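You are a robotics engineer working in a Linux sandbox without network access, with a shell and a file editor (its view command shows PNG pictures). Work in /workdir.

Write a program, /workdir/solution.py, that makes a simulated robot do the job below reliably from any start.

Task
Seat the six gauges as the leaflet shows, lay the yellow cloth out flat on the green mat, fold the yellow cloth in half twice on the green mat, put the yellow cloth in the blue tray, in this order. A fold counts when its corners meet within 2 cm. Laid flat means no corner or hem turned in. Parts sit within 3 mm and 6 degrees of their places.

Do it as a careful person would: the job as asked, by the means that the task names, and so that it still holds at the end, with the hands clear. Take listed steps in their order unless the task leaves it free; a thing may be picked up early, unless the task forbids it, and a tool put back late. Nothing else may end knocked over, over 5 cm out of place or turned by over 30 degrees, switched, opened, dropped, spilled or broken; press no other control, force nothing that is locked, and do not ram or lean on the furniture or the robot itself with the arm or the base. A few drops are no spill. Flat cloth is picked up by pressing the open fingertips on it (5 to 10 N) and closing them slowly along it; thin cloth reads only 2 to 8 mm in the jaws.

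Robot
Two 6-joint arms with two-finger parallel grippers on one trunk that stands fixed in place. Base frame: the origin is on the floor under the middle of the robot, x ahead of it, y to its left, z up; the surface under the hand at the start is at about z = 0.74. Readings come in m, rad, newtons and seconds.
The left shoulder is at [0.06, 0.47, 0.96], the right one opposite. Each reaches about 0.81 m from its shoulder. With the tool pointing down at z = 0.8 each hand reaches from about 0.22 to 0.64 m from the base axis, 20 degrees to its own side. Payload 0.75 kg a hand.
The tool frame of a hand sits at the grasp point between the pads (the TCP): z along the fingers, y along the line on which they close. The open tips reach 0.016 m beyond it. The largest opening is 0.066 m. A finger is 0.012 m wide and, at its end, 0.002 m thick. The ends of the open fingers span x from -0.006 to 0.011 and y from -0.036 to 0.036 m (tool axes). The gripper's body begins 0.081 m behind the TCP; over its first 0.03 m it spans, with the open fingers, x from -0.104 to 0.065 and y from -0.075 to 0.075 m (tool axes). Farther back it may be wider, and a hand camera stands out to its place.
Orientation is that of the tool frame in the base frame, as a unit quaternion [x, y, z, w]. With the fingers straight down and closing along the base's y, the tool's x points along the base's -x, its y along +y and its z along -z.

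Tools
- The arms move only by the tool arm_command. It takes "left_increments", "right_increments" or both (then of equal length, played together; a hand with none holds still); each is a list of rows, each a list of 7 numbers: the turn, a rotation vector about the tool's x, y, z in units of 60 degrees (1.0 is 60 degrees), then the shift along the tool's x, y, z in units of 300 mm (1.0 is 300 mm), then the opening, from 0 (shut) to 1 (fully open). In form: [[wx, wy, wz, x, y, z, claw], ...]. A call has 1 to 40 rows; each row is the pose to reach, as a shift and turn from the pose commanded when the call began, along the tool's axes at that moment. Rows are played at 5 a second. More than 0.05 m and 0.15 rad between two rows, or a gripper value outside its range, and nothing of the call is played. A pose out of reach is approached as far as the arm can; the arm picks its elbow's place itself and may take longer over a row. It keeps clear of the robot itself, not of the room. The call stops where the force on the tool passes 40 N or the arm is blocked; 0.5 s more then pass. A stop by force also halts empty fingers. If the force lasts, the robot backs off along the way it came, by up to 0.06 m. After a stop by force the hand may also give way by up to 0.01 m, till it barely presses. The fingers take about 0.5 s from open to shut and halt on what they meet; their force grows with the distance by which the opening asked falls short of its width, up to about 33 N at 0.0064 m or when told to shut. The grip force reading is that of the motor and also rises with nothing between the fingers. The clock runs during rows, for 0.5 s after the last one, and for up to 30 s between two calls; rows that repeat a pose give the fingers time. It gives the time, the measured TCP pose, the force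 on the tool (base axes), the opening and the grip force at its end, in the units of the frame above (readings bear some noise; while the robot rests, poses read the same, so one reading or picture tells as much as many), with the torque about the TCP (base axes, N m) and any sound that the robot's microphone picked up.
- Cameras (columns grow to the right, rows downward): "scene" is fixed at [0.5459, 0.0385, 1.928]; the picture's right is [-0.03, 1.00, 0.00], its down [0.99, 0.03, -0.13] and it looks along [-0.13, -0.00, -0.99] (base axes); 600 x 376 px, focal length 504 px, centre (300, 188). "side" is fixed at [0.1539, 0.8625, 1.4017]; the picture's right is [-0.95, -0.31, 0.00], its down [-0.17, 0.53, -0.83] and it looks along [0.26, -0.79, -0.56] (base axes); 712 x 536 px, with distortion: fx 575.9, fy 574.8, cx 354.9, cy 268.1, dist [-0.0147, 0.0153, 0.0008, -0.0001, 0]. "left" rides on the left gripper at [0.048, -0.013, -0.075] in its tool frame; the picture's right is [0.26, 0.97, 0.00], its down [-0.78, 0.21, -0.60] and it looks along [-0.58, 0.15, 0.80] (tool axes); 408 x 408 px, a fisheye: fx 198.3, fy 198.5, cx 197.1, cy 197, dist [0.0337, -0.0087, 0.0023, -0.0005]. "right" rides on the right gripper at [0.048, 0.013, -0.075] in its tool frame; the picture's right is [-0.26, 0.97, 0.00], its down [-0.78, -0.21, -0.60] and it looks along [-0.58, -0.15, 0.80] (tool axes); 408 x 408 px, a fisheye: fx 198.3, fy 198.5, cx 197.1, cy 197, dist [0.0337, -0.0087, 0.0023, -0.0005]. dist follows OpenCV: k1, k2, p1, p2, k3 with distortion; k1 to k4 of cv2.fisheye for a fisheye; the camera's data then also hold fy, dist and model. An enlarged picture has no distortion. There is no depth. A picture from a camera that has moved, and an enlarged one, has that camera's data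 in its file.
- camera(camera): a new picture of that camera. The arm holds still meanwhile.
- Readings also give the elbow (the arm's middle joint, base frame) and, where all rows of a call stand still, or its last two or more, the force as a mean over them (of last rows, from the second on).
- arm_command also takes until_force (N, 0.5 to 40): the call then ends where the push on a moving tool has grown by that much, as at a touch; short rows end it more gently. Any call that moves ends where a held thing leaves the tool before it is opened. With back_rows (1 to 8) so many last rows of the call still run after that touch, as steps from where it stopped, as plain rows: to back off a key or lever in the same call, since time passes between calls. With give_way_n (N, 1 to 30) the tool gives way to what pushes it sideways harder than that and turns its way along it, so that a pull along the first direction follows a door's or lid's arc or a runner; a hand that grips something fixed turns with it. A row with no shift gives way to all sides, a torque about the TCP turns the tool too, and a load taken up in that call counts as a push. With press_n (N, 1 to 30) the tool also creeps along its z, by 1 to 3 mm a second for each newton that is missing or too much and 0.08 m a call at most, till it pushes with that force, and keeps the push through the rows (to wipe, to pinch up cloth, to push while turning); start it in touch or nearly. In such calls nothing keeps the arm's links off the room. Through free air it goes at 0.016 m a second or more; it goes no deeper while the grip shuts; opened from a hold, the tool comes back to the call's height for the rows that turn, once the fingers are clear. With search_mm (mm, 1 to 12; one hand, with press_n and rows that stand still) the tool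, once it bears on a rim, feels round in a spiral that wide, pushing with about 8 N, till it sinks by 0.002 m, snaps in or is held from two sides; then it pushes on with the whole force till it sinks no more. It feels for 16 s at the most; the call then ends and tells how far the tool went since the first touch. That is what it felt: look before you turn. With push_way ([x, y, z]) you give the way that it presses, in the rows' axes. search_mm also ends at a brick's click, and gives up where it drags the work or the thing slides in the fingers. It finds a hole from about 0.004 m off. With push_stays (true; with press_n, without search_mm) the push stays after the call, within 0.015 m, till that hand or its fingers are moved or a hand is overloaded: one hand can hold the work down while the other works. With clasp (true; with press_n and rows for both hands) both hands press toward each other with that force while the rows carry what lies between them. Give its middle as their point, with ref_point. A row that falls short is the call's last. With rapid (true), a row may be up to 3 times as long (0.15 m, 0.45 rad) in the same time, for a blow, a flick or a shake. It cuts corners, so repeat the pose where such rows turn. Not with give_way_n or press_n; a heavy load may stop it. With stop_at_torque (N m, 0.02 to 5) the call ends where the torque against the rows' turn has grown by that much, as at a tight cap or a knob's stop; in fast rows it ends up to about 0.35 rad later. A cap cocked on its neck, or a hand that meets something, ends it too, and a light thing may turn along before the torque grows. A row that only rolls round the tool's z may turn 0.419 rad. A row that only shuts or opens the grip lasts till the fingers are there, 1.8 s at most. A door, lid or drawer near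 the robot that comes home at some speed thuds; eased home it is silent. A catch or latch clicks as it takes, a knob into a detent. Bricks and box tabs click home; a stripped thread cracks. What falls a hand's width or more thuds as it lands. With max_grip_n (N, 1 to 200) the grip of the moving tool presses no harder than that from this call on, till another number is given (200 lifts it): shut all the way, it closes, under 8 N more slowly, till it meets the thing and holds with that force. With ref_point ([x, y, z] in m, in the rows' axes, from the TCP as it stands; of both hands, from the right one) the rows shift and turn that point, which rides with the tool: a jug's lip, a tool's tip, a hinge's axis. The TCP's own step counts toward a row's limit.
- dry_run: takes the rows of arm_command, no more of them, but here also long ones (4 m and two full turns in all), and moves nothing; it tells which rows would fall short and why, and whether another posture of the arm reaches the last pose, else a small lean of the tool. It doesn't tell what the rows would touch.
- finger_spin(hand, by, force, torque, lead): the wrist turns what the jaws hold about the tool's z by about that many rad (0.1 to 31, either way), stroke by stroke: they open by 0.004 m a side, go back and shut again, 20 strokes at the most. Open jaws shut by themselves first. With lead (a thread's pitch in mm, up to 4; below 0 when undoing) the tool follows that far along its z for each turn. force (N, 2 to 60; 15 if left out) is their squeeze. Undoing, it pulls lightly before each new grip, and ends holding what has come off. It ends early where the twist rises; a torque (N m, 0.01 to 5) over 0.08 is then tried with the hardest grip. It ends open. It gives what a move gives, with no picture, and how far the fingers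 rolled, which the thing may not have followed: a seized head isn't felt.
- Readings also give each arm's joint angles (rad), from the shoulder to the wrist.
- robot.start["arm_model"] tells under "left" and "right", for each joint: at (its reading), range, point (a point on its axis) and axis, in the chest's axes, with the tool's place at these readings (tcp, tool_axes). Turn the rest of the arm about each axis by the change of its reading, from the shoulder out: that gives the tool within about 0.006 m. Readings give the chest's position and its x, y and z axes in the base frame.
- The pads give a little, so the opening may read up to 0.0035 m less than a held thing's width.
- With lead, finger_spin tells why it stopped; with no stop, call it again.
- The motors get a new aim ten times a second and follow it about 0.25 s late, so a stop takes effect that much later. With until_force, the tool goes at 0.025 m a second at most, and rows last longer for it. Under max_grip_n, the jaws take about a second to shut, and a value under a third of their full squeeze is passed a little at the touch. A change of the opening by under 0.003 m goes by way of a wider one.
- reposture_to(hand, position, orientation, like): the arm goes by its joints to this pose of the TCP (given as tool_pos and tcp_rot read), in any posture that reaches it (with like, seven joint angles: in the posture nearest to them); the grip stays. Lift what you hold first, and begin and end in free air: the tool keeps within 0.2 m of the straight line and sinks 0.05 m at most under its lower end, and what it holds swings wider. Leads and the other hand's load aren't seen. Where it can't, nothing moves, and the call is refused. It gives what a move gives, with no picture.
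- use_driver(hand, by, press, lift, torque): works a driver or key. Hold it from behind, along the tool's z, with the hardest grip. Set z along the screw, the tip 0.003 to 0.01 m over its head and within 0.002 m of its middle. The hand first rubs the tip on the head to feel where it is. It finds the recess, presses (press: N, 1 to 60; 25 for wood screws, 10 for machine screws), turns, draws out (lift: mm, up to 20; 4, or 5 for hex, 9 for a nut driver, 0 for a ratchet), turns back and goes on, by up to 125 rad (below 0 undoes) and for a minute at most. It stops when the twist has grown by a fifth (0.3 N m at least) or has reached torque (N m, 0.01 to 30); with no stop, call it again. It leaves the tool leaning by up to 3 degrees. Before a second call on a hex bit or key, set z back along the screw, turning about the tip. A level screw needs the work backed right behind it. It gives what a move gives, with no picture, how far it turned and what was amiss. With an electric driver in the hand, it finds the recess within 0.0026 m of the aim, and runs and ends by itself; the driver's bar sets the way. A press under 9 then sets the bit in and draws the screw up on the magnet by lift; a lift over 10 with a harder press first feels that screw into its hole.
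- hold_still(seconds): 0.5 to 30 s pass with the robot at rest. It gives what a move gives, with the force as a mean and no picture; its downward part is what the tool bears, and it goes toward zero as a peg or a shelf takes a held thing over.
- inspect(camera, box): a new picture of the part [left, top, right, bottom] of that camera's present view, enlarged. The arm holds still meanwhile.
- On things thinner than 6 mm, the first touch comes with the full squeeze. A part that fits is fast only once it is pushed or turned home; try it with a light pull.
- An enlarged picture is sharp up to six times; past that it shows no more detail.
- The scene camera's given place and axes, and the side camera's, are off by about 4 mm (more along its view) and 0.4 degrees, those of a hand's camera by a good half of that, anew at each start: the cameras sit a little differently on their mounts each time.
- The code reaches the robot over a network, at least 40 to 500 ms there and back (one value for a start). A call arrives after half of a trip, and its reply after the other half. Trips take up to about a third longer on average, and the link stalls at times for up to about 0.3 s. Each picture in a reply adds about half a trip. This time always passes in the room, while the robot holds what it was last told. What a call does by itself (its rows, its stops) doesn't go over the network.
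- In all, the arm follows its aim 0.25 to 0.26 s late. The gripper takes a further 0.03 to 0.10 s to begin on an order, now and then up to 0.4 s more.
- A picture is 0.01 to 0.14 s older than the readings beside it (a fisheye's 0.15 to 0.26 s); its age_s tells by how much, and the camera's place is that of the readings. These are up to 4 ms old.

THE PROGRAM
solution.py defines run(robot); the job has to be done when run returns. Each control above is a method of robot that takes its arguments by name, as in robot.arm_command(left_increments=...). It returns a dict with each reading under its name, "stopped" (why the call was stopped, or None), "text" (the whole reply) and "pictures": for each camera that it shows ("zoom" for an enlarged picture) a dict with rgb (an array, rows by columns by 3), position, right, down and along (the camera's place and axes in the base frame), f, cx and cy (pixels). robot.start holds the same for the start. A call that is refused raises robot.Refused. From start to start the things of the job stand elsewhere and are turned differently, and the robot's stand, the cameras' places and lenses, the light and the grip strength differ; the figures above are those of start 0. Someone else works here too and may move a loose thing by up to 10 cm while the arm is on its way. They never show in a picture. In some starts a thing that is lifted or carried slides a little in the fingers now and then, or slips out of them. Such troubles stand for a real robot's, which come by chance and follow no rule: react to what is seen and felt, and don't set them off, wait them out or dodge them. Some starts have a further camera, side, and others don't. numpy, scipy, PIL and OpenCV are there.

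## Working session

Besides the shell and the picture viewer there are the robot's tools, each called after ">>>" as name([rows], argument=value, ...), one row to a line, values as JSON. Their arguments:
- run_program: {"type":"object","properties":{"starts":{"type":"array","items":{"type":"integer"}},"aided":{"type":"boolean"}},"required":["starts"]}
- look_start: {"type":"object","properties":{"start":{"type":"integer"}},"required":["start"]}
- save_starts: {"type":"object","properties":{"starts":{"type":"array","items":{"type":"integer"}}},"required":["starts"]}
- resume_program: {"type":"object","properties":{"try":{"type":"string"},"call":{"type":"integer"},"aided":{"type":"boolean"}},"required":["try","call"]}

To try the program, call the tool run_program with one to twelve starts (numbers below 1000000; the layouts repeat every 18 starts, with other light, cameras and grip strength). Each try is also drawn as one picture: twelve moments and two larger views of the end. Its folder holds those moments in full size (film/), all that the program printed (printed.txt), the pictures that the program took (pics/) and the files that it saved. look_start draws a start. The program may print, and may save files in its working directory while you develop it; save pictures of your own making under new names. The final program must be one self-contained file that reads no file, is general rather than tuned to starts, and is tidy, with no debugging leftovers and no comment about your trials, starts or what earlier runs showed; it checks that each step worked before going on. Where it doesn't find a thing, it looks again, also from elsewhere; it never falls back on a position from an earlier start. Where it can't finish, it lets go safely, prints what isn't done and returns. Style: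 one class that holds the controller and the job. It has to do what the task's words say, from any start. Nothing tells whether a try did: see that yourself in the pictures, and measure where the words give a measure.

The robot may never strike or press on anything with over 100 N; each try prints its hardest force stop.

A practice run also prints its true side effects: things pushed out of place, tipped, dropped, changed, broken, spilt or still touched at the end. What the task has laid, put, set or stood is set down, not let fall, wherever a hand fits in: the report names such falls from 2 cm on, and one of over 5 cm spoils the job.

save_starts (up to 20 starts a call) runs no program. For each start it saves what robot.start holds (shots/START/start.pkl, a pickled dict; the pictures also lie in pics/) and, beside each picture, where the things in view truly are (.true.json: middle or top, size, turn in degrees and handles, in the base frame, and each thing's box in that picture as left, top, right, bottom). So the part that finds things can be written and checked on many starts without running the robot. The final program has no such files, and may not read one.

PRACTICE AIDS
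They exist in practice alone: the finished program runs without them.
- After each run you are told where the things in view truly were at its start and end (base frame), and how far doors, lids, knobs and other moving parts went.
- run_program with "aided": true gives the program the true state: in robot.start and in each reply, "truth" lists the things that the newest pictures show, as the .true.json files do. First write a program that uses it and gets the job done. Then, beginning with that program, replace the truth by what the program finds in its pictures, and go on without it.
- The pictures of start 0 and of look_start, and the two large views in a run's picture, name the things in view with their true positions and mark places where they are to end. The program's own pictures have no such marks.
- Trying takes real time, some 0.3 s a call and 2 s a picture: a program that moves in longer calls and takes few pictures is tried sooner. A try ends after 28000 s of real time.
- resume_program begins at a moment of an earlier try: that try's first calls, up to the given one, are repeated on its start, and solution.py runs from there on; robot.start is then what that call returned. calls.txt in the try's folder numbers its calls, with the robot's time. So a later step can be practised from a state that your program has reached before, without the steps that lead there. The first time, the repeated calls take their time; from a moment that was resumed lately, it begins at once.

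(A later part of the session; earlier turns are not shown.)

>>> run_program(starts=[54,55,56,57,58,59,62,64,65,66], aided=true)

```text
start 54: the program crashed; ended at 427 s after 255 calls; force stops 0; side effects: none; picture: runs/048_start54/film.png
truly, at the start (base frame, m): green plug gauge middle [0.396, 0.455, 0.778], turned 117.0 degrees; orange plug gauge middle [0.448, 0.182, 0.778], turned -88.0 degrees; blue plug gauge middle [0.429, 0.287, 0.778], turned 132.0 degrees; black plug gauge middle [0.367, 0.279, 0.778], turned -102.0 degrees; small ring gauge middle [0.382, 0.208, 0.748], turned -111.0 degrees; large ring gauge middle [0.416, 0.368, 0.75], turned -20.0 degrees; yellow cloth middle [0.371, -0.418, 0.763], its own corners [[0.287, -0.414, 0.754], [0.326, -0.486, 0.742], [0.335, -0.471, 0.775], [0.435, -0.321, 0.741]], 20% lying open; green mat top [0.461, -0.03, 0.743], turned 90.0 degrees; cloth tray top [0.586, -0.365, 0.744], turned -90.0 degrees; gauge stand middle [0.536, 0.305, 0.762], turned -90.0 degrees; blue tray middle [0.586, -0.365, 0.755], turned -90.0 degrees; leaflet middle [0.784, -0.017, 0.873], turned -93.0 degrees
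truly, at the end (base frame, m): green plug gauge middle [0.562, 0.38, 0.792], turned 107.0 degrees; orange plug gauge middle [0.563, 0.332, 0.792], turned -66.0 degrees; blue plug gauge middle [0.564, 0.282, 0.792], turned 148.0 degrees; black plug gauge middle [0.565, 0.23, 0.792], turned -34.0 degrees; small ring gauge middle [0.508, 0.351, 0.778], turned -126.0 degrees; large ring gauge middle [0.51, 0.259, 0.78], turned 10.0 degrees; yellow cloth middle [0.456, -0.028, 0.747], its own corners [[0.398, 0.124, 0.744], [0.404, 0.122, 0.745], [0.605, -0.075, 0.744], [0.585, -0.077, 0.744]], 49% lying open; green mat top [0.461, -0.03, 0.743], turned 90.0 degrees; cloth tray top [0.586, -0.365, 0.744], turned -90.0 degrees
Traceback (most recent call last):
  File "solution.py", line 1774, in run
    j.trace_cloth('half',j.look_at_cloth())
                         ~~~~~~~~~~~~~~~^^
  File "solution.py", line 1232, in look_at_cloth
    raise Trouble("the yellow cloth is not in view")
<run_path>.Trouble: the yellow cloth is not in view

start 55: the program crashed; ended at 1295 s after 617 calls; force stops 0; side effects: none; picture: runs/048_start55/film.png
truly, at the start (base frame, m): green plug gauge middle [0.341, 0.231, 0.778], turned -74.0 degrees; orange plug gauge middle [0.33, 0.326, 0.778], turned -102.0 degrees; blue plug gauge middle [0.43, 0.564, 0.778], turned 67.0 degrees; black plug gauge middle [0.47, 0.445, 0.778], turned -1.0 degrees; small ring gauge middle [0.372, 0.417, 0.748], turned -155.0 degrees; large ring gauge middle [0.526, 0.507, 0.75], turned 5.0 degrees; yellow cloth middle [0.414, -0.378, 0.759], its own corners [[0.354, -0.329, 0.765], [0.393, -0.428, 0.742], [0.354, -0.422, 0.741], [0.449, -0.274, 0.741]], 19% lying open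; green mat top [0.511, 0.02, 0.743], turned 90.0 degrees; cloth tray top [0.636, -0.315, 0.744], turned -90.0 degrees; gauge stand middle [0.586, 0.355, 0.762], turned -90.0 degrees; blue tray middle [0.636, -0.315, 0.755], turned -90.0 degrees
truly, at the end (base frame, m): green plug gauge middle [0.617, 0.431, 0.792], turned 4.0 degrees; orange plug gauge middle [0.617, 0.383, 0.792], turned -21.0 degrees; blue plug gauge middle [0.617, 0.332, 0.792], turned -2.0 degrees; black plug gauge middle [0.618, 0.28, 0.792], turned 33.0 degrees; small ring gauge middle [0.562, 0.402, 0.778], turned -152.0 degrees; large ring gauge middle [0.563, 0.31, 0.78], turned -12.0 degrees; yellow cloth middle [0.455, 0.003, 0.747], its own corners [[0.574, 0.147, 0.758], [0.567, -0.137, 0.76], [0.318, -0.145, 0.752], [0.329, 0.122, 0.758]], 87% lying open; green mat top [0.511, 0.02, 0.743], turned 90.0 degrees; cloth tray top [0.636, -0.315, 0.744], turned -90.0 degrees; gauge stand middle [0.587, 0.355, 0.762], turned -90.0 degrees; blue tray middle [0.636, -0.315, 0.755], turned -90.0 degrees
Trying again: the right hand does not hold the cloth
Trying again: stopped in row 8 (left hand): the held thing left the tool; the commanded pose is now the measured one
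Trying again: the right hand cannot reach [ 0.67 -0.12  0.75]
Traceback (most recent call last):
  File "solution.py", line 1772, in run
    cloth=j.lay_flat(); j.log('IS FLAT'); j.save_state('flat')
  File "solution.py", line 1599, in lay_flat
    raise Trouble("the cloth could not be laid flat")
<run_path>.Trouble: the cloth could not be laid flat

start 56: the program crashed; ended at 1271 s after 626 calls; force stops 1, the hardest at 40 N; side effects: none; picture: runs/048_start56/film.png
truly, at the start (base frame, m): green plug gauge middle [0.304, 0.08, 0.778], turned -22.0 degrees; orange plug gauge middle [0.355, 0.314, 0.778], turned -51.0 degrees; blue plug gauge middle [0.424, 0.256, 0.778], turned -6.0 degrees; black plug gauge middle [0.32, 0.217, 0.778], turned -40.0 degrees; small ring gauge middle [0.415, 0.347, 0.748], turned -18.0 degrees; large ring gauge middle [0.379, 0.111, 0.75], turned 79.0 degrees; yellow cloth middle [0.389, -0.525, 0.76], its own corners [[0.323, -0.467, 0.767], [0.364, -0.608, 0.742], [0.347, -0.574, 0.783], [0.394, -0.398, 0.741]], 23% lying open; green mat top [0.461, -0.13, 0.743], turned 90.0 degrees; cloth tray top [0.586, -0.465, 0.744], turned -90.0 degrees; gauge stand middle [0.536, 0.205, 0.762], turned -90.0 degrees; blue tray middle [0.586, -0.465, 0.755], turned -90.0 degrees
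truly, at the end (base frame, m): green plug gauge middle [0.567, 0.28, 0.792], turned 16.0 degrees; orange plug gauge middle [0.568, 0.232, 0.792], turned 3.0 degrees; blue plug gauge middle [0.568, 0.182, 0.792], turned 15.0 degrees; black plug gauge middle [0.569, 0.13, 0.792], turned 1.0 degrees; small ring gauge middle [0.512, 0.252, 0.778], turned -10.0 degrees; large ring gauge middle [0.513, 0.16, 0.78], turned 103.0 degrees; yellow cloth middle [0.307, -0.119, 0.755], its own corners [[0.298, -0.281, 0.757], [0.393, -0.216, 0.757], [0.312, 0.036, 0.758], [0.307, -0.032, 0.753]], 33% lying open; green mat top [0.461, -0.13, 0.743], turned 90.0 degrees; cloth tray top [0.586, -0.465, 0.744], turned -90.0 degrees; gauge stand middle [0.538, 0.204, 0.762], turned -89.0 degrees; blue tray middle [0.586, -0.465, 0.755], turned -90.0 degrees
Trying again: the left wrist would have to flip
Trying again: stopped in row 2 (left hand): the force on the tool passed its limit at 40 N (the readings are from after the stop); the commanded pose is now the measured one
Trying again: the right hand does not hold the cloth
Trying again: the cloth cannot be laid within reach
Traceback (most recent call last):
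  File "solution.py", line 1772, in run
    cloth=j.lay_flat(); j.log('IS FLAT'); j.save_state('flat')
  File "solution.py", line 1599, in lay_flat
    raise Trouble("the cloth could not be laid flat")
<run_path>.Trouble: the cloth could not be laid flat

start 57: the program crashed; ended at 1225 s after 617 calls; force stops 1, the hardest at 40 N; side effects: none; picture: runs/048_start57/film.png
truly, at the start (base frame, m): green plug gauge middle [0.359, 0.158, 0.778], turned 139.0 degrees; orange plug gauge middle [0.404, 0.239, 0.778], turned 56.0 degrees; blue plug gauge middle [0.359, 0.373, 0.778], turned 77.0 degrees; black plug gauge middle [0.493, 0.293, 0.778], turned -75.0 degrees; small ring gauge middle [0.341, 0.297, 0.748], turned 77.0 degrees; large ring gauge middle [0.483, 0.192, 0.75], turned -92.0 degrees; yellow cloth middle [0.414, -0.431, 0.757], its own corners [[0.323, -0.428, 0.741], [0.391, -0.515, 0.742], [0.428, -0.516, 0.77], [0.453, -0.298, 0.742]], 28% lying open; green mat top [0.511, -0.08, 0.743], turned 90.0 degrees; cloth tray top [0.636, -0.415, 0.744], turned -90.0 degrees; gauge stand middle [0.586, 0.255, 0.762], turned -90.0 degrees
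truly, at the end (base frame, m): green plug gauge middle [0.617, 0.331, 0.792], turned -148.0 degrees; orange plug gauge middle [0.617, 0.283, 0.792], turned 113.0 degrees; blue plug gauge middle [0.617, 0.233, 0.792], turned 152.0 degrees; black plug gauge middle [0.617, 0.181, 0.792], turned -10.0 degrees; small ring gauge middle [0.561, 0.303, 0.778], turned 93.0 degrees; large ring gauge middle [0.562, 0.211, 0.78], turned -86.0 degrees; yellow cloth middle [0.516, -0.082, 0.747], its own corners [[0.608, 0.059, 0.754], [0.594, -0.222, 0.748], [0.39, -0.228, 0.747], [0.405, 0.054, 0.757]], 72% lying open; green mat top [0.511, -0.08, 0.743], turned 90.0 degrees; cloth tray top [0.636, -0.415, 0.744], turned -90.0 degrees; gauge stand middle [0.587, 0.255, 0.762], turned -90.0 degrees; blue tray middle [0.636, -0.415, 0.755], turned -90.0 degrees; leaflet middle [0.858, -0.042, 0.873], turned -89.0 degrees; knurled spindle nut middle [0.556, 0.49, 0.749], turned -90.0 degrees
Traceback (most recent call last):
  File "solution.py", line 1772, in run
    cloth=j.lay_flat(); j.log('IS FLAT'); j.save_state('flat')
  File "solution.py", line 1599, in lay_flat
    raise Trouble("the cloth could not be laid flat")
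<run_path>.Trouble: the cloth could not be laid flat

start 58: the program crashed; ended at 1435 s after 648 calls; force stops 0; side effects: none; picture: runs/048_start58/film.png
truly, at the start (base frame, m): green plug gauge middle [0.548, 0.408, 0.778], turned 90.0 degrees; orange plug gauge middle [0.392, 0.222, 0.778], turned 108.0 degrees; blue plug gauge middle [0.465, 0.452, 0.778], turned -143.0 degrees; black plug gauge middle [0.409, 0.29, 0.778], turned 135.0 degrees; small ring gauge middle [0.524, 0.318, 0.748], turned 100.0 degrees; large ring gauge middle [0.52, 0.236, 0.75], turned 157.0 degrees; yellow cloth middle [0.467, -0.405, 0.766], its own corners [[0.39, -0.392, 0.777], [0.471, -0.473, 0.742], [0.438, -0.471, 0.764], [0.486, -0.292, 0.741]], 19% lying open; green mat top [0.561, -0.03, 0.743], turned 90.0 degrees; cloth tray top [0.686, -0.365, 0.744], turned -90.0 degrees; gauge stand middle [0.636, 0.305, 0.762], turned -90.0 degrees
truly, at the end (base frame, m): green plug gauge middle [0.666, 0.381, 0.792], turned 128.0 degrees; orange plug gauge middle [0.666, 0.333, 0.792], turned -156.0 degrees; blue plug gauge middle [0.666, 0.283, 0.792], turned -87.0 degrees; black plug gauge middle [0.458, 0.306, 0.756], turned 109.0 degrees; small ring gauge middle [0.524, 0.318, 0.748], turned 100.0 degrees; large ring gauge middle [0.52, 0.236, 0.75], turned 157.0 degrees; yellow cloth middle [0.568, -0.03, 0.747], its own corners [[0.635, 0.11, 0.753], [0.63, -0.176, 0.746], [0.473, -0.174, 0.744], [0.466, 0.114, 0.746]], 72% lying open; green mat top [0.561, -0.03, 0.743], turned 90.0 degrees; cloth tray top [0.686, -0.365, 0.744], turned -90.0 degrees; gauge stand middle [0.636, 0.305, 0.762], turned -90.0 degrees; blue tray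 middle [0.686, -0.365, 0.755], turned -90.0 degrees; leaflet middle [0.877, -0.009, 0.873], turned -92.0 degrees; knurled spindle nut middle [0.606, 0.54, 0.749], turned -90.0 degrees
Trying again: the left wrist would have to flip
Trying again: the black plug gauge is no longer where it stood
Trying again: the black plug gauge is no longer where it stood
Trying again: the black plug gauge is no longer where it stood
Trying again: the black plug gauge is no longer where it stood
Trying again: the black plug gauge is no longer where it stood
Trying again: the black plug gauge is no longer where it stood
Trying again: the black plug gauge is no longer where it stood
Trying again: the left hand cannot reach [0.65 0.06 0.77]
Trying again: the left hand cannot reach [0.65 0.06 0.77]
Trying again: the left hand cannot reach [0.66 0.08 0.75]
Traceback (most recent call last):
  File "solution.py", line 1772, in run
    cloth=j.lay_flat(); j.log('IS FLAT'); j.save_state('flat')
  File "solution.py", line 1599, in lay_flat
    raise Trouble("the cloth could not be laid flat")
<run_path>.Trouble: the cloth could not be laid flat

start 59: the program crashed; ended at 1233 s after 633 calls; force stops 0; side effects: none; picture: runs/048_start59/film.png
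truly, at the start (base frame, m): green plug gauge middle [0.396, 0.424, 0.778], turned -175.0 degrees; orange plug gauge middle [0.29, 0.345, 0.778], turned 66.0 degrees; blue plug gauge middle [0.466, 0.57, 0.778], turned 43.0 degrees; black plug gauge middle [0.312, 0.459, 0.778], turned 74.0 degrees; small ring gauge middle [0.324, 0.541, 0.748], turned 170.0 degrees; large ring gauge middle [0.391, 0.348, 0.75], turned -123.0 degrees; yellow cloth middle [0.32, -0.278, 0.762], its own corners [[0.28, -0.208, 0.763], [0.29, -0.348, 0.742], [0.268, -0.312, 0.785], [0.363, -0.171, 0.741]], 21% lying open; green mat top [0.461, 0.07, 0.743], turned 90.0 degrees; cloth tray top [0.586, -0.265, 0.744], turned -90.0 degrees; gauge stand middle [0.536, 0.405, 0.762], turned -90.0 degrees; blue tray middle [0.586, -0.265, 0.755], turned -90.0 degrees; knurled spindle nut middle [0.506, 0.64, 0.749], turned -90.0 degrees
truly, at the end (base frame, m): green plug gauge middle [0.568, 0.48, 0.792], turned -167.0 degrees; orange plug gauge middle [0.568, 0.432, 0.792], turned -11.0 degrees; blue plug gauge middle [0.568, 0.382, 0.792], turned 19.0 degrees; black plug gauge middle [0.568, 0.33, 0.792], turned -177.0 degrees; small ring gauge middle [0.513, 0.453, 0.778], turned 123.0 degrees; large ring gauge middle [0.513, 0.361, 0.78], turned -117.0 degrees; yellow cloth middle [0.356, 0.026, 0.748], its own corners [[0.284, 0.166, 0.744], [0.261, -0.088, 0.756], [0.467, -0.129, 0.752], [0.484, 0.144, 0.763]], 75% lying open; green mat top [0.461, 0.07, 0.743], turned 90.0 degrees; cloth tray top [0.586, -0.265, 0.744], turned -90.0 degrees; gauge stand middle [0.538, 0.405, 0.762], turned -90.0 degrees; blue tray middle [0.586, -0.265, 0.755], turned -90.0 degrees
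Trying again: the left hand does not hold the cloth
Trying again: the left hand does not hold the cloth
Trying again: the right hand cannot reach [ 0.62 -0.08  0.75]
Trying again: the left hand does not hold the cloth
Trying again: the right hand cannot reach [ 0.62 -0.07  0.75]
Traceback (most recent call last):
  File "solution.py", line 1772, in run
    cloth=j.lay_flat(); j.log('IS FLAT'); j.save_state('flat')
  File "solution.py", line 1599, in lay_flat
    raise Trouble("the cloth could not be laid flat")
<run_path>.Trouble: the cloth could not be laid flat

start 62: the program crashed; ended at 1292 s after 611 calls; force stops 0; side effects: none; picture: runs/048_start62/film.png
truly, at the start (base frame, m): green plug gauge middle [0.49, 0.268, 0.778], turned -117.0 degrees; orange plug gauge middle [0.486, 0.221, 0.778], turned 19.0 degrees; blue plug gauge middle [0.332, 0.305, 0.778], turned -124.0 degrees; black plug gauge middle [0.34, 0.245, 0.778], turned -2.0 degrees; small ring gauge middle [0.446, 0.375, 0.748], turned 133.0 degrees; large ring gauge middle [0.476, 0.478, 0.75], turned 43.0 degrees; yellow cloth middle [0.382, -0.397, 0.761], its own corners [[0.317, -0.393, 0.763], [0.343, -0.469, 0.742], [0.319, -0.442, 0.769], [0.428, -0.301, 0.741]], 20% lying open; green mat top [0.511, -0.03, 0.743], turned 90.0 degrees; cloth tray top [0.636, -0.365, 0.744], turned -90.0 degrees; gauge stand middle [0.586, 0.305, 0.762], turned -90.0 degrees
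truly, at the end (base frame, m): green plug gauge middle [0.617, 0.381, 0.792], turned -101.0 degrees; orange plug gauge middle [0.617, 0.332, 0.792], turned 35.0 degrees; blue plug gauge middle [0.617, 0.283, 0.792], turned -40.0 degrees; black plug gauge middle [0.616, 0.23, 0.792], turned 74.0 degrees; small ring gauge middle [0.561, 0.353, 0.778], turned 133.0 degrees; large ring gauge middle [0.562, 0.261, 0.78], turned 15.0 degrees; yellow cloth middle [0.533, -0.028, 0.746], its own corners [[0.397, 0.093, 0.744], [0.62, 0.098, 0.745], [0.646, -0.168, 0.749], [0.409, -0.144, 0.744]], 84% lying open; green mat top [0.511, -0.03, 0.743], turned 90.0 degrees; cloth tray top [0.636, -0.365, 0.744], turned -90.0 degrees; blue tray middle [0.636, -0.365, 0.755], turned -90.0 degrees; gauge stand middle [0.586, 0.305, 0.762], turned -90.0 degrees; leaflet middle [0.858, -0.002, 0.873], turned -87.0 degrees; knurled spindle nut middle [0.556, 0.54, 0.749], turned -90.0 degrees
Trying again: the right hand does not hold the cloth
Traceback (most recent call last):
  File "solution.py", line 1772, in run
    cloth=j.lay_flat(); j.log('IS FLAT'); j.save_state('flat')
  File "solution.py", line 1599, in lay_flat
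    raise Trouble("the cloth could not be laid flat")
<run_path>.Trouble: the cloth could not be laid flat

start 64: the program crashed; ended at 1274 s after 648 calls; force stops 1, the hardest at 40 N; side effects: none; picture: runs/048_start64/film.png
truly, at the start (base frame, m): green plug gauge middle [0.438, 0.33, 0.778], turned -18.0 degrees; orange plug gauge middle [0.383, 0.235, 0.778], turned 7.0 degrees; blue plug gauge middle [0.54, 0.399, 0.778], turned 71.0 degrees; black plug gauge middle [0.468, 0.26, 0.778], turned 7.0 degrees; small ring gauge middle [0.485, 0.468, 0.748], turned 75.0 degrees; large ring gauge middle [0.53, 0.251, 0.75], turned 88.0 degrees; yellow cloth middle [0.457, -0.42, 0.761], its own corners [[0.392, -0.425, 0.773], [0.47, -0.495, 0.742], [0.448, -0.486, 0.743], [0.451, -0.3, 0.741]], 21% lying open; green mat top [0.561, -0.03, 0.743], turned 90.0 degrees; cloth tray top [0.686, -0.365, 0.744], turned -90.0 degrees; thrust washer middle [0.468, 0.722, 0.744], turned -91.0 degrees; ball bearing middle [0.465, 0.622, 0.746], turned -91.0 degrees; narrow spacer middle [0.561, 0.722, 0.755], turned -88.0 degrees; encoder disc middle [0.562, 0.626, 0.746], turned -86.0 degrees; upright spindle middle [0.591, 0.87, 0.828], turned -90.0 degrees; blue tray middle [0.686, -0.365, 0.755], turned -90.0 degrees
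truly, at the end (base frame, m): green plug gauge middle [0.669, 0.381, 0.792], turned 35.0 degrees; orange plug gauge middle [0.669, 0.333, 0.792], turned 101.0 degrees; blue plug gauge middle [0.67, 0.283, 0.792], turned 131.0 degrees; black plug gauge middle [0.669, 0.231, 0.792], turned 74.0 degrees; small ring gauge middle [0.615, 0.353, 0.778], turned 65.0 degrees; large ring gauge middle [0.615, 0.261, 0.78], turned 92.0 degrees; yellow cloth middle [0.618, -0.016, 0.749], its own corners [[0.647, 0.122, 0.746], [0.556, 0.123, 0.75], [0.534, -0.147, 0.751], [0.65, -0.161, 0.746]], 61% lying open; green mat top [0.561, -0.03, 0.743], turned 90.0 degrees; cloth tray top [0.686, -0.365, 0.744], turned -90.0 degrees; leaflet middle [0.864, 0.036, 0.873], turned -90.0 degrees; gauge stand middle [0.639, 0.305, 0.762], turned -90.0 degrees; blue tray middle [0.686, -0.365, 0.755], turned -90.0 degrees; knurled spindle nut middle [0.606, 0.54, 0.749], turned -90.0 degrees
Trying again: a pose is out of reach
Trying again: the left hand cannot reach [0.66 0.05 0.77]
Trying again: the left hand cannot reach [0.67 0.09 0.75]
Trying again: the left hand cannot reach [0.67 0.09 0.75]
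Traceback (most recent call last):
  File "solution.py", line 1772, in run
    cloth=j.lay_flat(); j.log('IS FLAT'); j.save_state('flat')
  File "solution.py", line 1599, in lay_flat
    raise Trouble("the cloth could not be laid flat")
<run_path>.Trouble: the cloth could not be laid flat

start 65: the program crashed; ended at 1419 s after 665 calls; force stops 0; side effects: none; picture: runs/048_start65/film.png
truly, at the start (base frame, m): green plug gauge middle [0.415, 0.409, 0.778], turned 58.0 degrees; orange plug gauge middle [0.345, 0.155, 0.778], turned -159.0 degrees; blue plug gauge middle [0.331, 0.231, 0.778], turned 63.0 degrees; black plug gauge middle [0.43, 0.14, 0.778], turned 1.0 degrees; small ring gauge middle [0.335, 0.406, 0.748], turned -140.0 degrees; large ring gauge middle [0.422, 0.241, 0.75], turned 90.0 degrees; yellow cloth middle [0.362, -0.429, 0.763], its own corners [[0.284, -0.436, 0.756], [0.348, -0.496, 0.742], [0.31, -0.474, 0.768], [0.378, -0.315, 0.741]], 20% lying open; green mat top [0.461, -0.08, 0.743], turned 90.0 degrees; cloth tray top [0.586, -0.415, 0.744], turned -90.0 degrees; gauge stand middle [0.536, 0.255, 0.762], turned -90.0 degrees
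truly, at the end (base frame, m): green plug gauge middle [0.566, 0.33, 0.792], turned 49.0 degrees; orange plug gauge middle [0.566, 0.282, 0.792], turned -134.0 degrees; blue plug gauge middle [0.565, 0.232, 0.792], turned 138.0 degrees; black plug gauge middle [0.565, 0.18, 0.792], turned 21.0 degrees; small ring gauge middle [0.511, 0.302, 0.778], turned -148.0 degrees; large ring gauge middle [0.51, 0.21, 0.78], turned 104.0 degrees; yellow cloth middle [0.57, -0.064, 0.751], its own corners [[0.532, 0.098, 0.756], [0.468, -0.168, 0.744], [0.602, -0.22, 0.762], [0.608, 0.033, 0.789]], 48% lying open; green mat top [0.461, -0.08, 0.743], turned 90.0 degrees; cloth tray top [0.586, -0.415, 0.744], turned -90.0 degrees; blue tray middle [0.586, -0.415, 0.755], turned -90.0 degrees; gauge stand middle [0.535, 0.254, 0.762], turned -91.0 degrees; leaflet middle [0.802, -0.054, 0.873], turned -95.0 degrees
Trying again: the left wrist would have to flip
Trying again: the right hand does not hold the cloth
Traceback (most recent call last):
  File "solution.py", line 1772, in run
    cloth=j.lay_flat(); j.log('IS FLAT'); j.save_state('flat')
  File "solution.py", line 1599, in lay_flat
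    raise Trouble("the cloth could not be laid flat")
<run_path>.Trouble: the cloth could not be laid flat

start 66: the program crashed; ended at 1417 s after 607 calls; force stops 2, the hardest at 40 N; side effects: none; picture: runs/048_start66/film.png
truly, at the start (base frame, m): green plug gauge middle [0.332, 0.485, 0.778], turned -101.0 degrees; orange plug gauge middle [0.366, 0.378, 0.778], turned 106.0 degrees; blue plug gauge middle [0.48, 0.4, 0.778], turned 97.0 degrees; black plug gauge middle [0.333, 0.264, 0.778], turned -15.0 degrees; small ring gauge middle [0.461, 0.469, 0.748], turned -41.0 degrees; large ring gauge middle [0.437, 0.297, 0.75], turned 126.0 degrees; yellow cloth middle [0.409, -0.368, 0.761], its own corners [[0.334, -0.39, 0.744], [0.403, -0.44, 0.742], [0.384, -0.418, 0.787], [0.423, -0.281, 0.745]], 19% lying open; green mat top [0.511, 0.02, 0.743], turned 90.0 degrees; cloth tray top [0.636, -0.315, 0.744], turned -90.0 degrees; gauge stand middle [0.586, 0.355, 0.762], turned -90.0 degrees; knurled spindle nut middle [0.556, 0.59, 0.749], turned -90.0 degrees
truly, at the end (base frame, m): green plug gauge middle [0.62, 0.431, 0.792], turned -16.0 degrees; orange plug gauge middle [0.62, 0.383, 0.792], turned 165.0 degrees; blue plug gauge middle [0.62, 0.333, 0.792], turned 133.0 degrees; black plug gauge middle [0.619, 0.281, 0.792], turned 64.0 degrees; small ring gauge middle [0.565, 0.403, 0.778], turned -17.0 degrees; large ring gauge middle [0.565, 0.311, 0.78], turned 133.0 degrees; yellow cloth middle [0.565, -0.002, 0.746], its own corners [[0.444, 0.144, 0.744], [0.431, -0.145, 0.744], [0.691, -0.147, 0.754], [0.686, 0.141, 0.757]], 87% lying open; green mat top [0.511, 0.02, 0.743], turned 90.0 degrees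; cloth tray top [0.636, -0.315, 0.744], turned -90.0 degrees; leaflet middle [0.852, 0.082, 0.873], turned -89.0 degrees; blue tray middle [0.636, -0.315, 0.755], turned -90.0 degrees; gauge stand middle [0.59, 0.355, 0.762], turned -90.0 degrees
Traceback (most recent call last):
  File "solution.py", line 1772, in run
    cloth=j.lay_flat(); j.log('IS FLAT'); j.save_state('flat')
  File "solution.py", line 1599, in lay_flat
    raise Trouble("the cloth could not be laid flat")
<run_path>.Trouble: the cloth could not be laid flat
```

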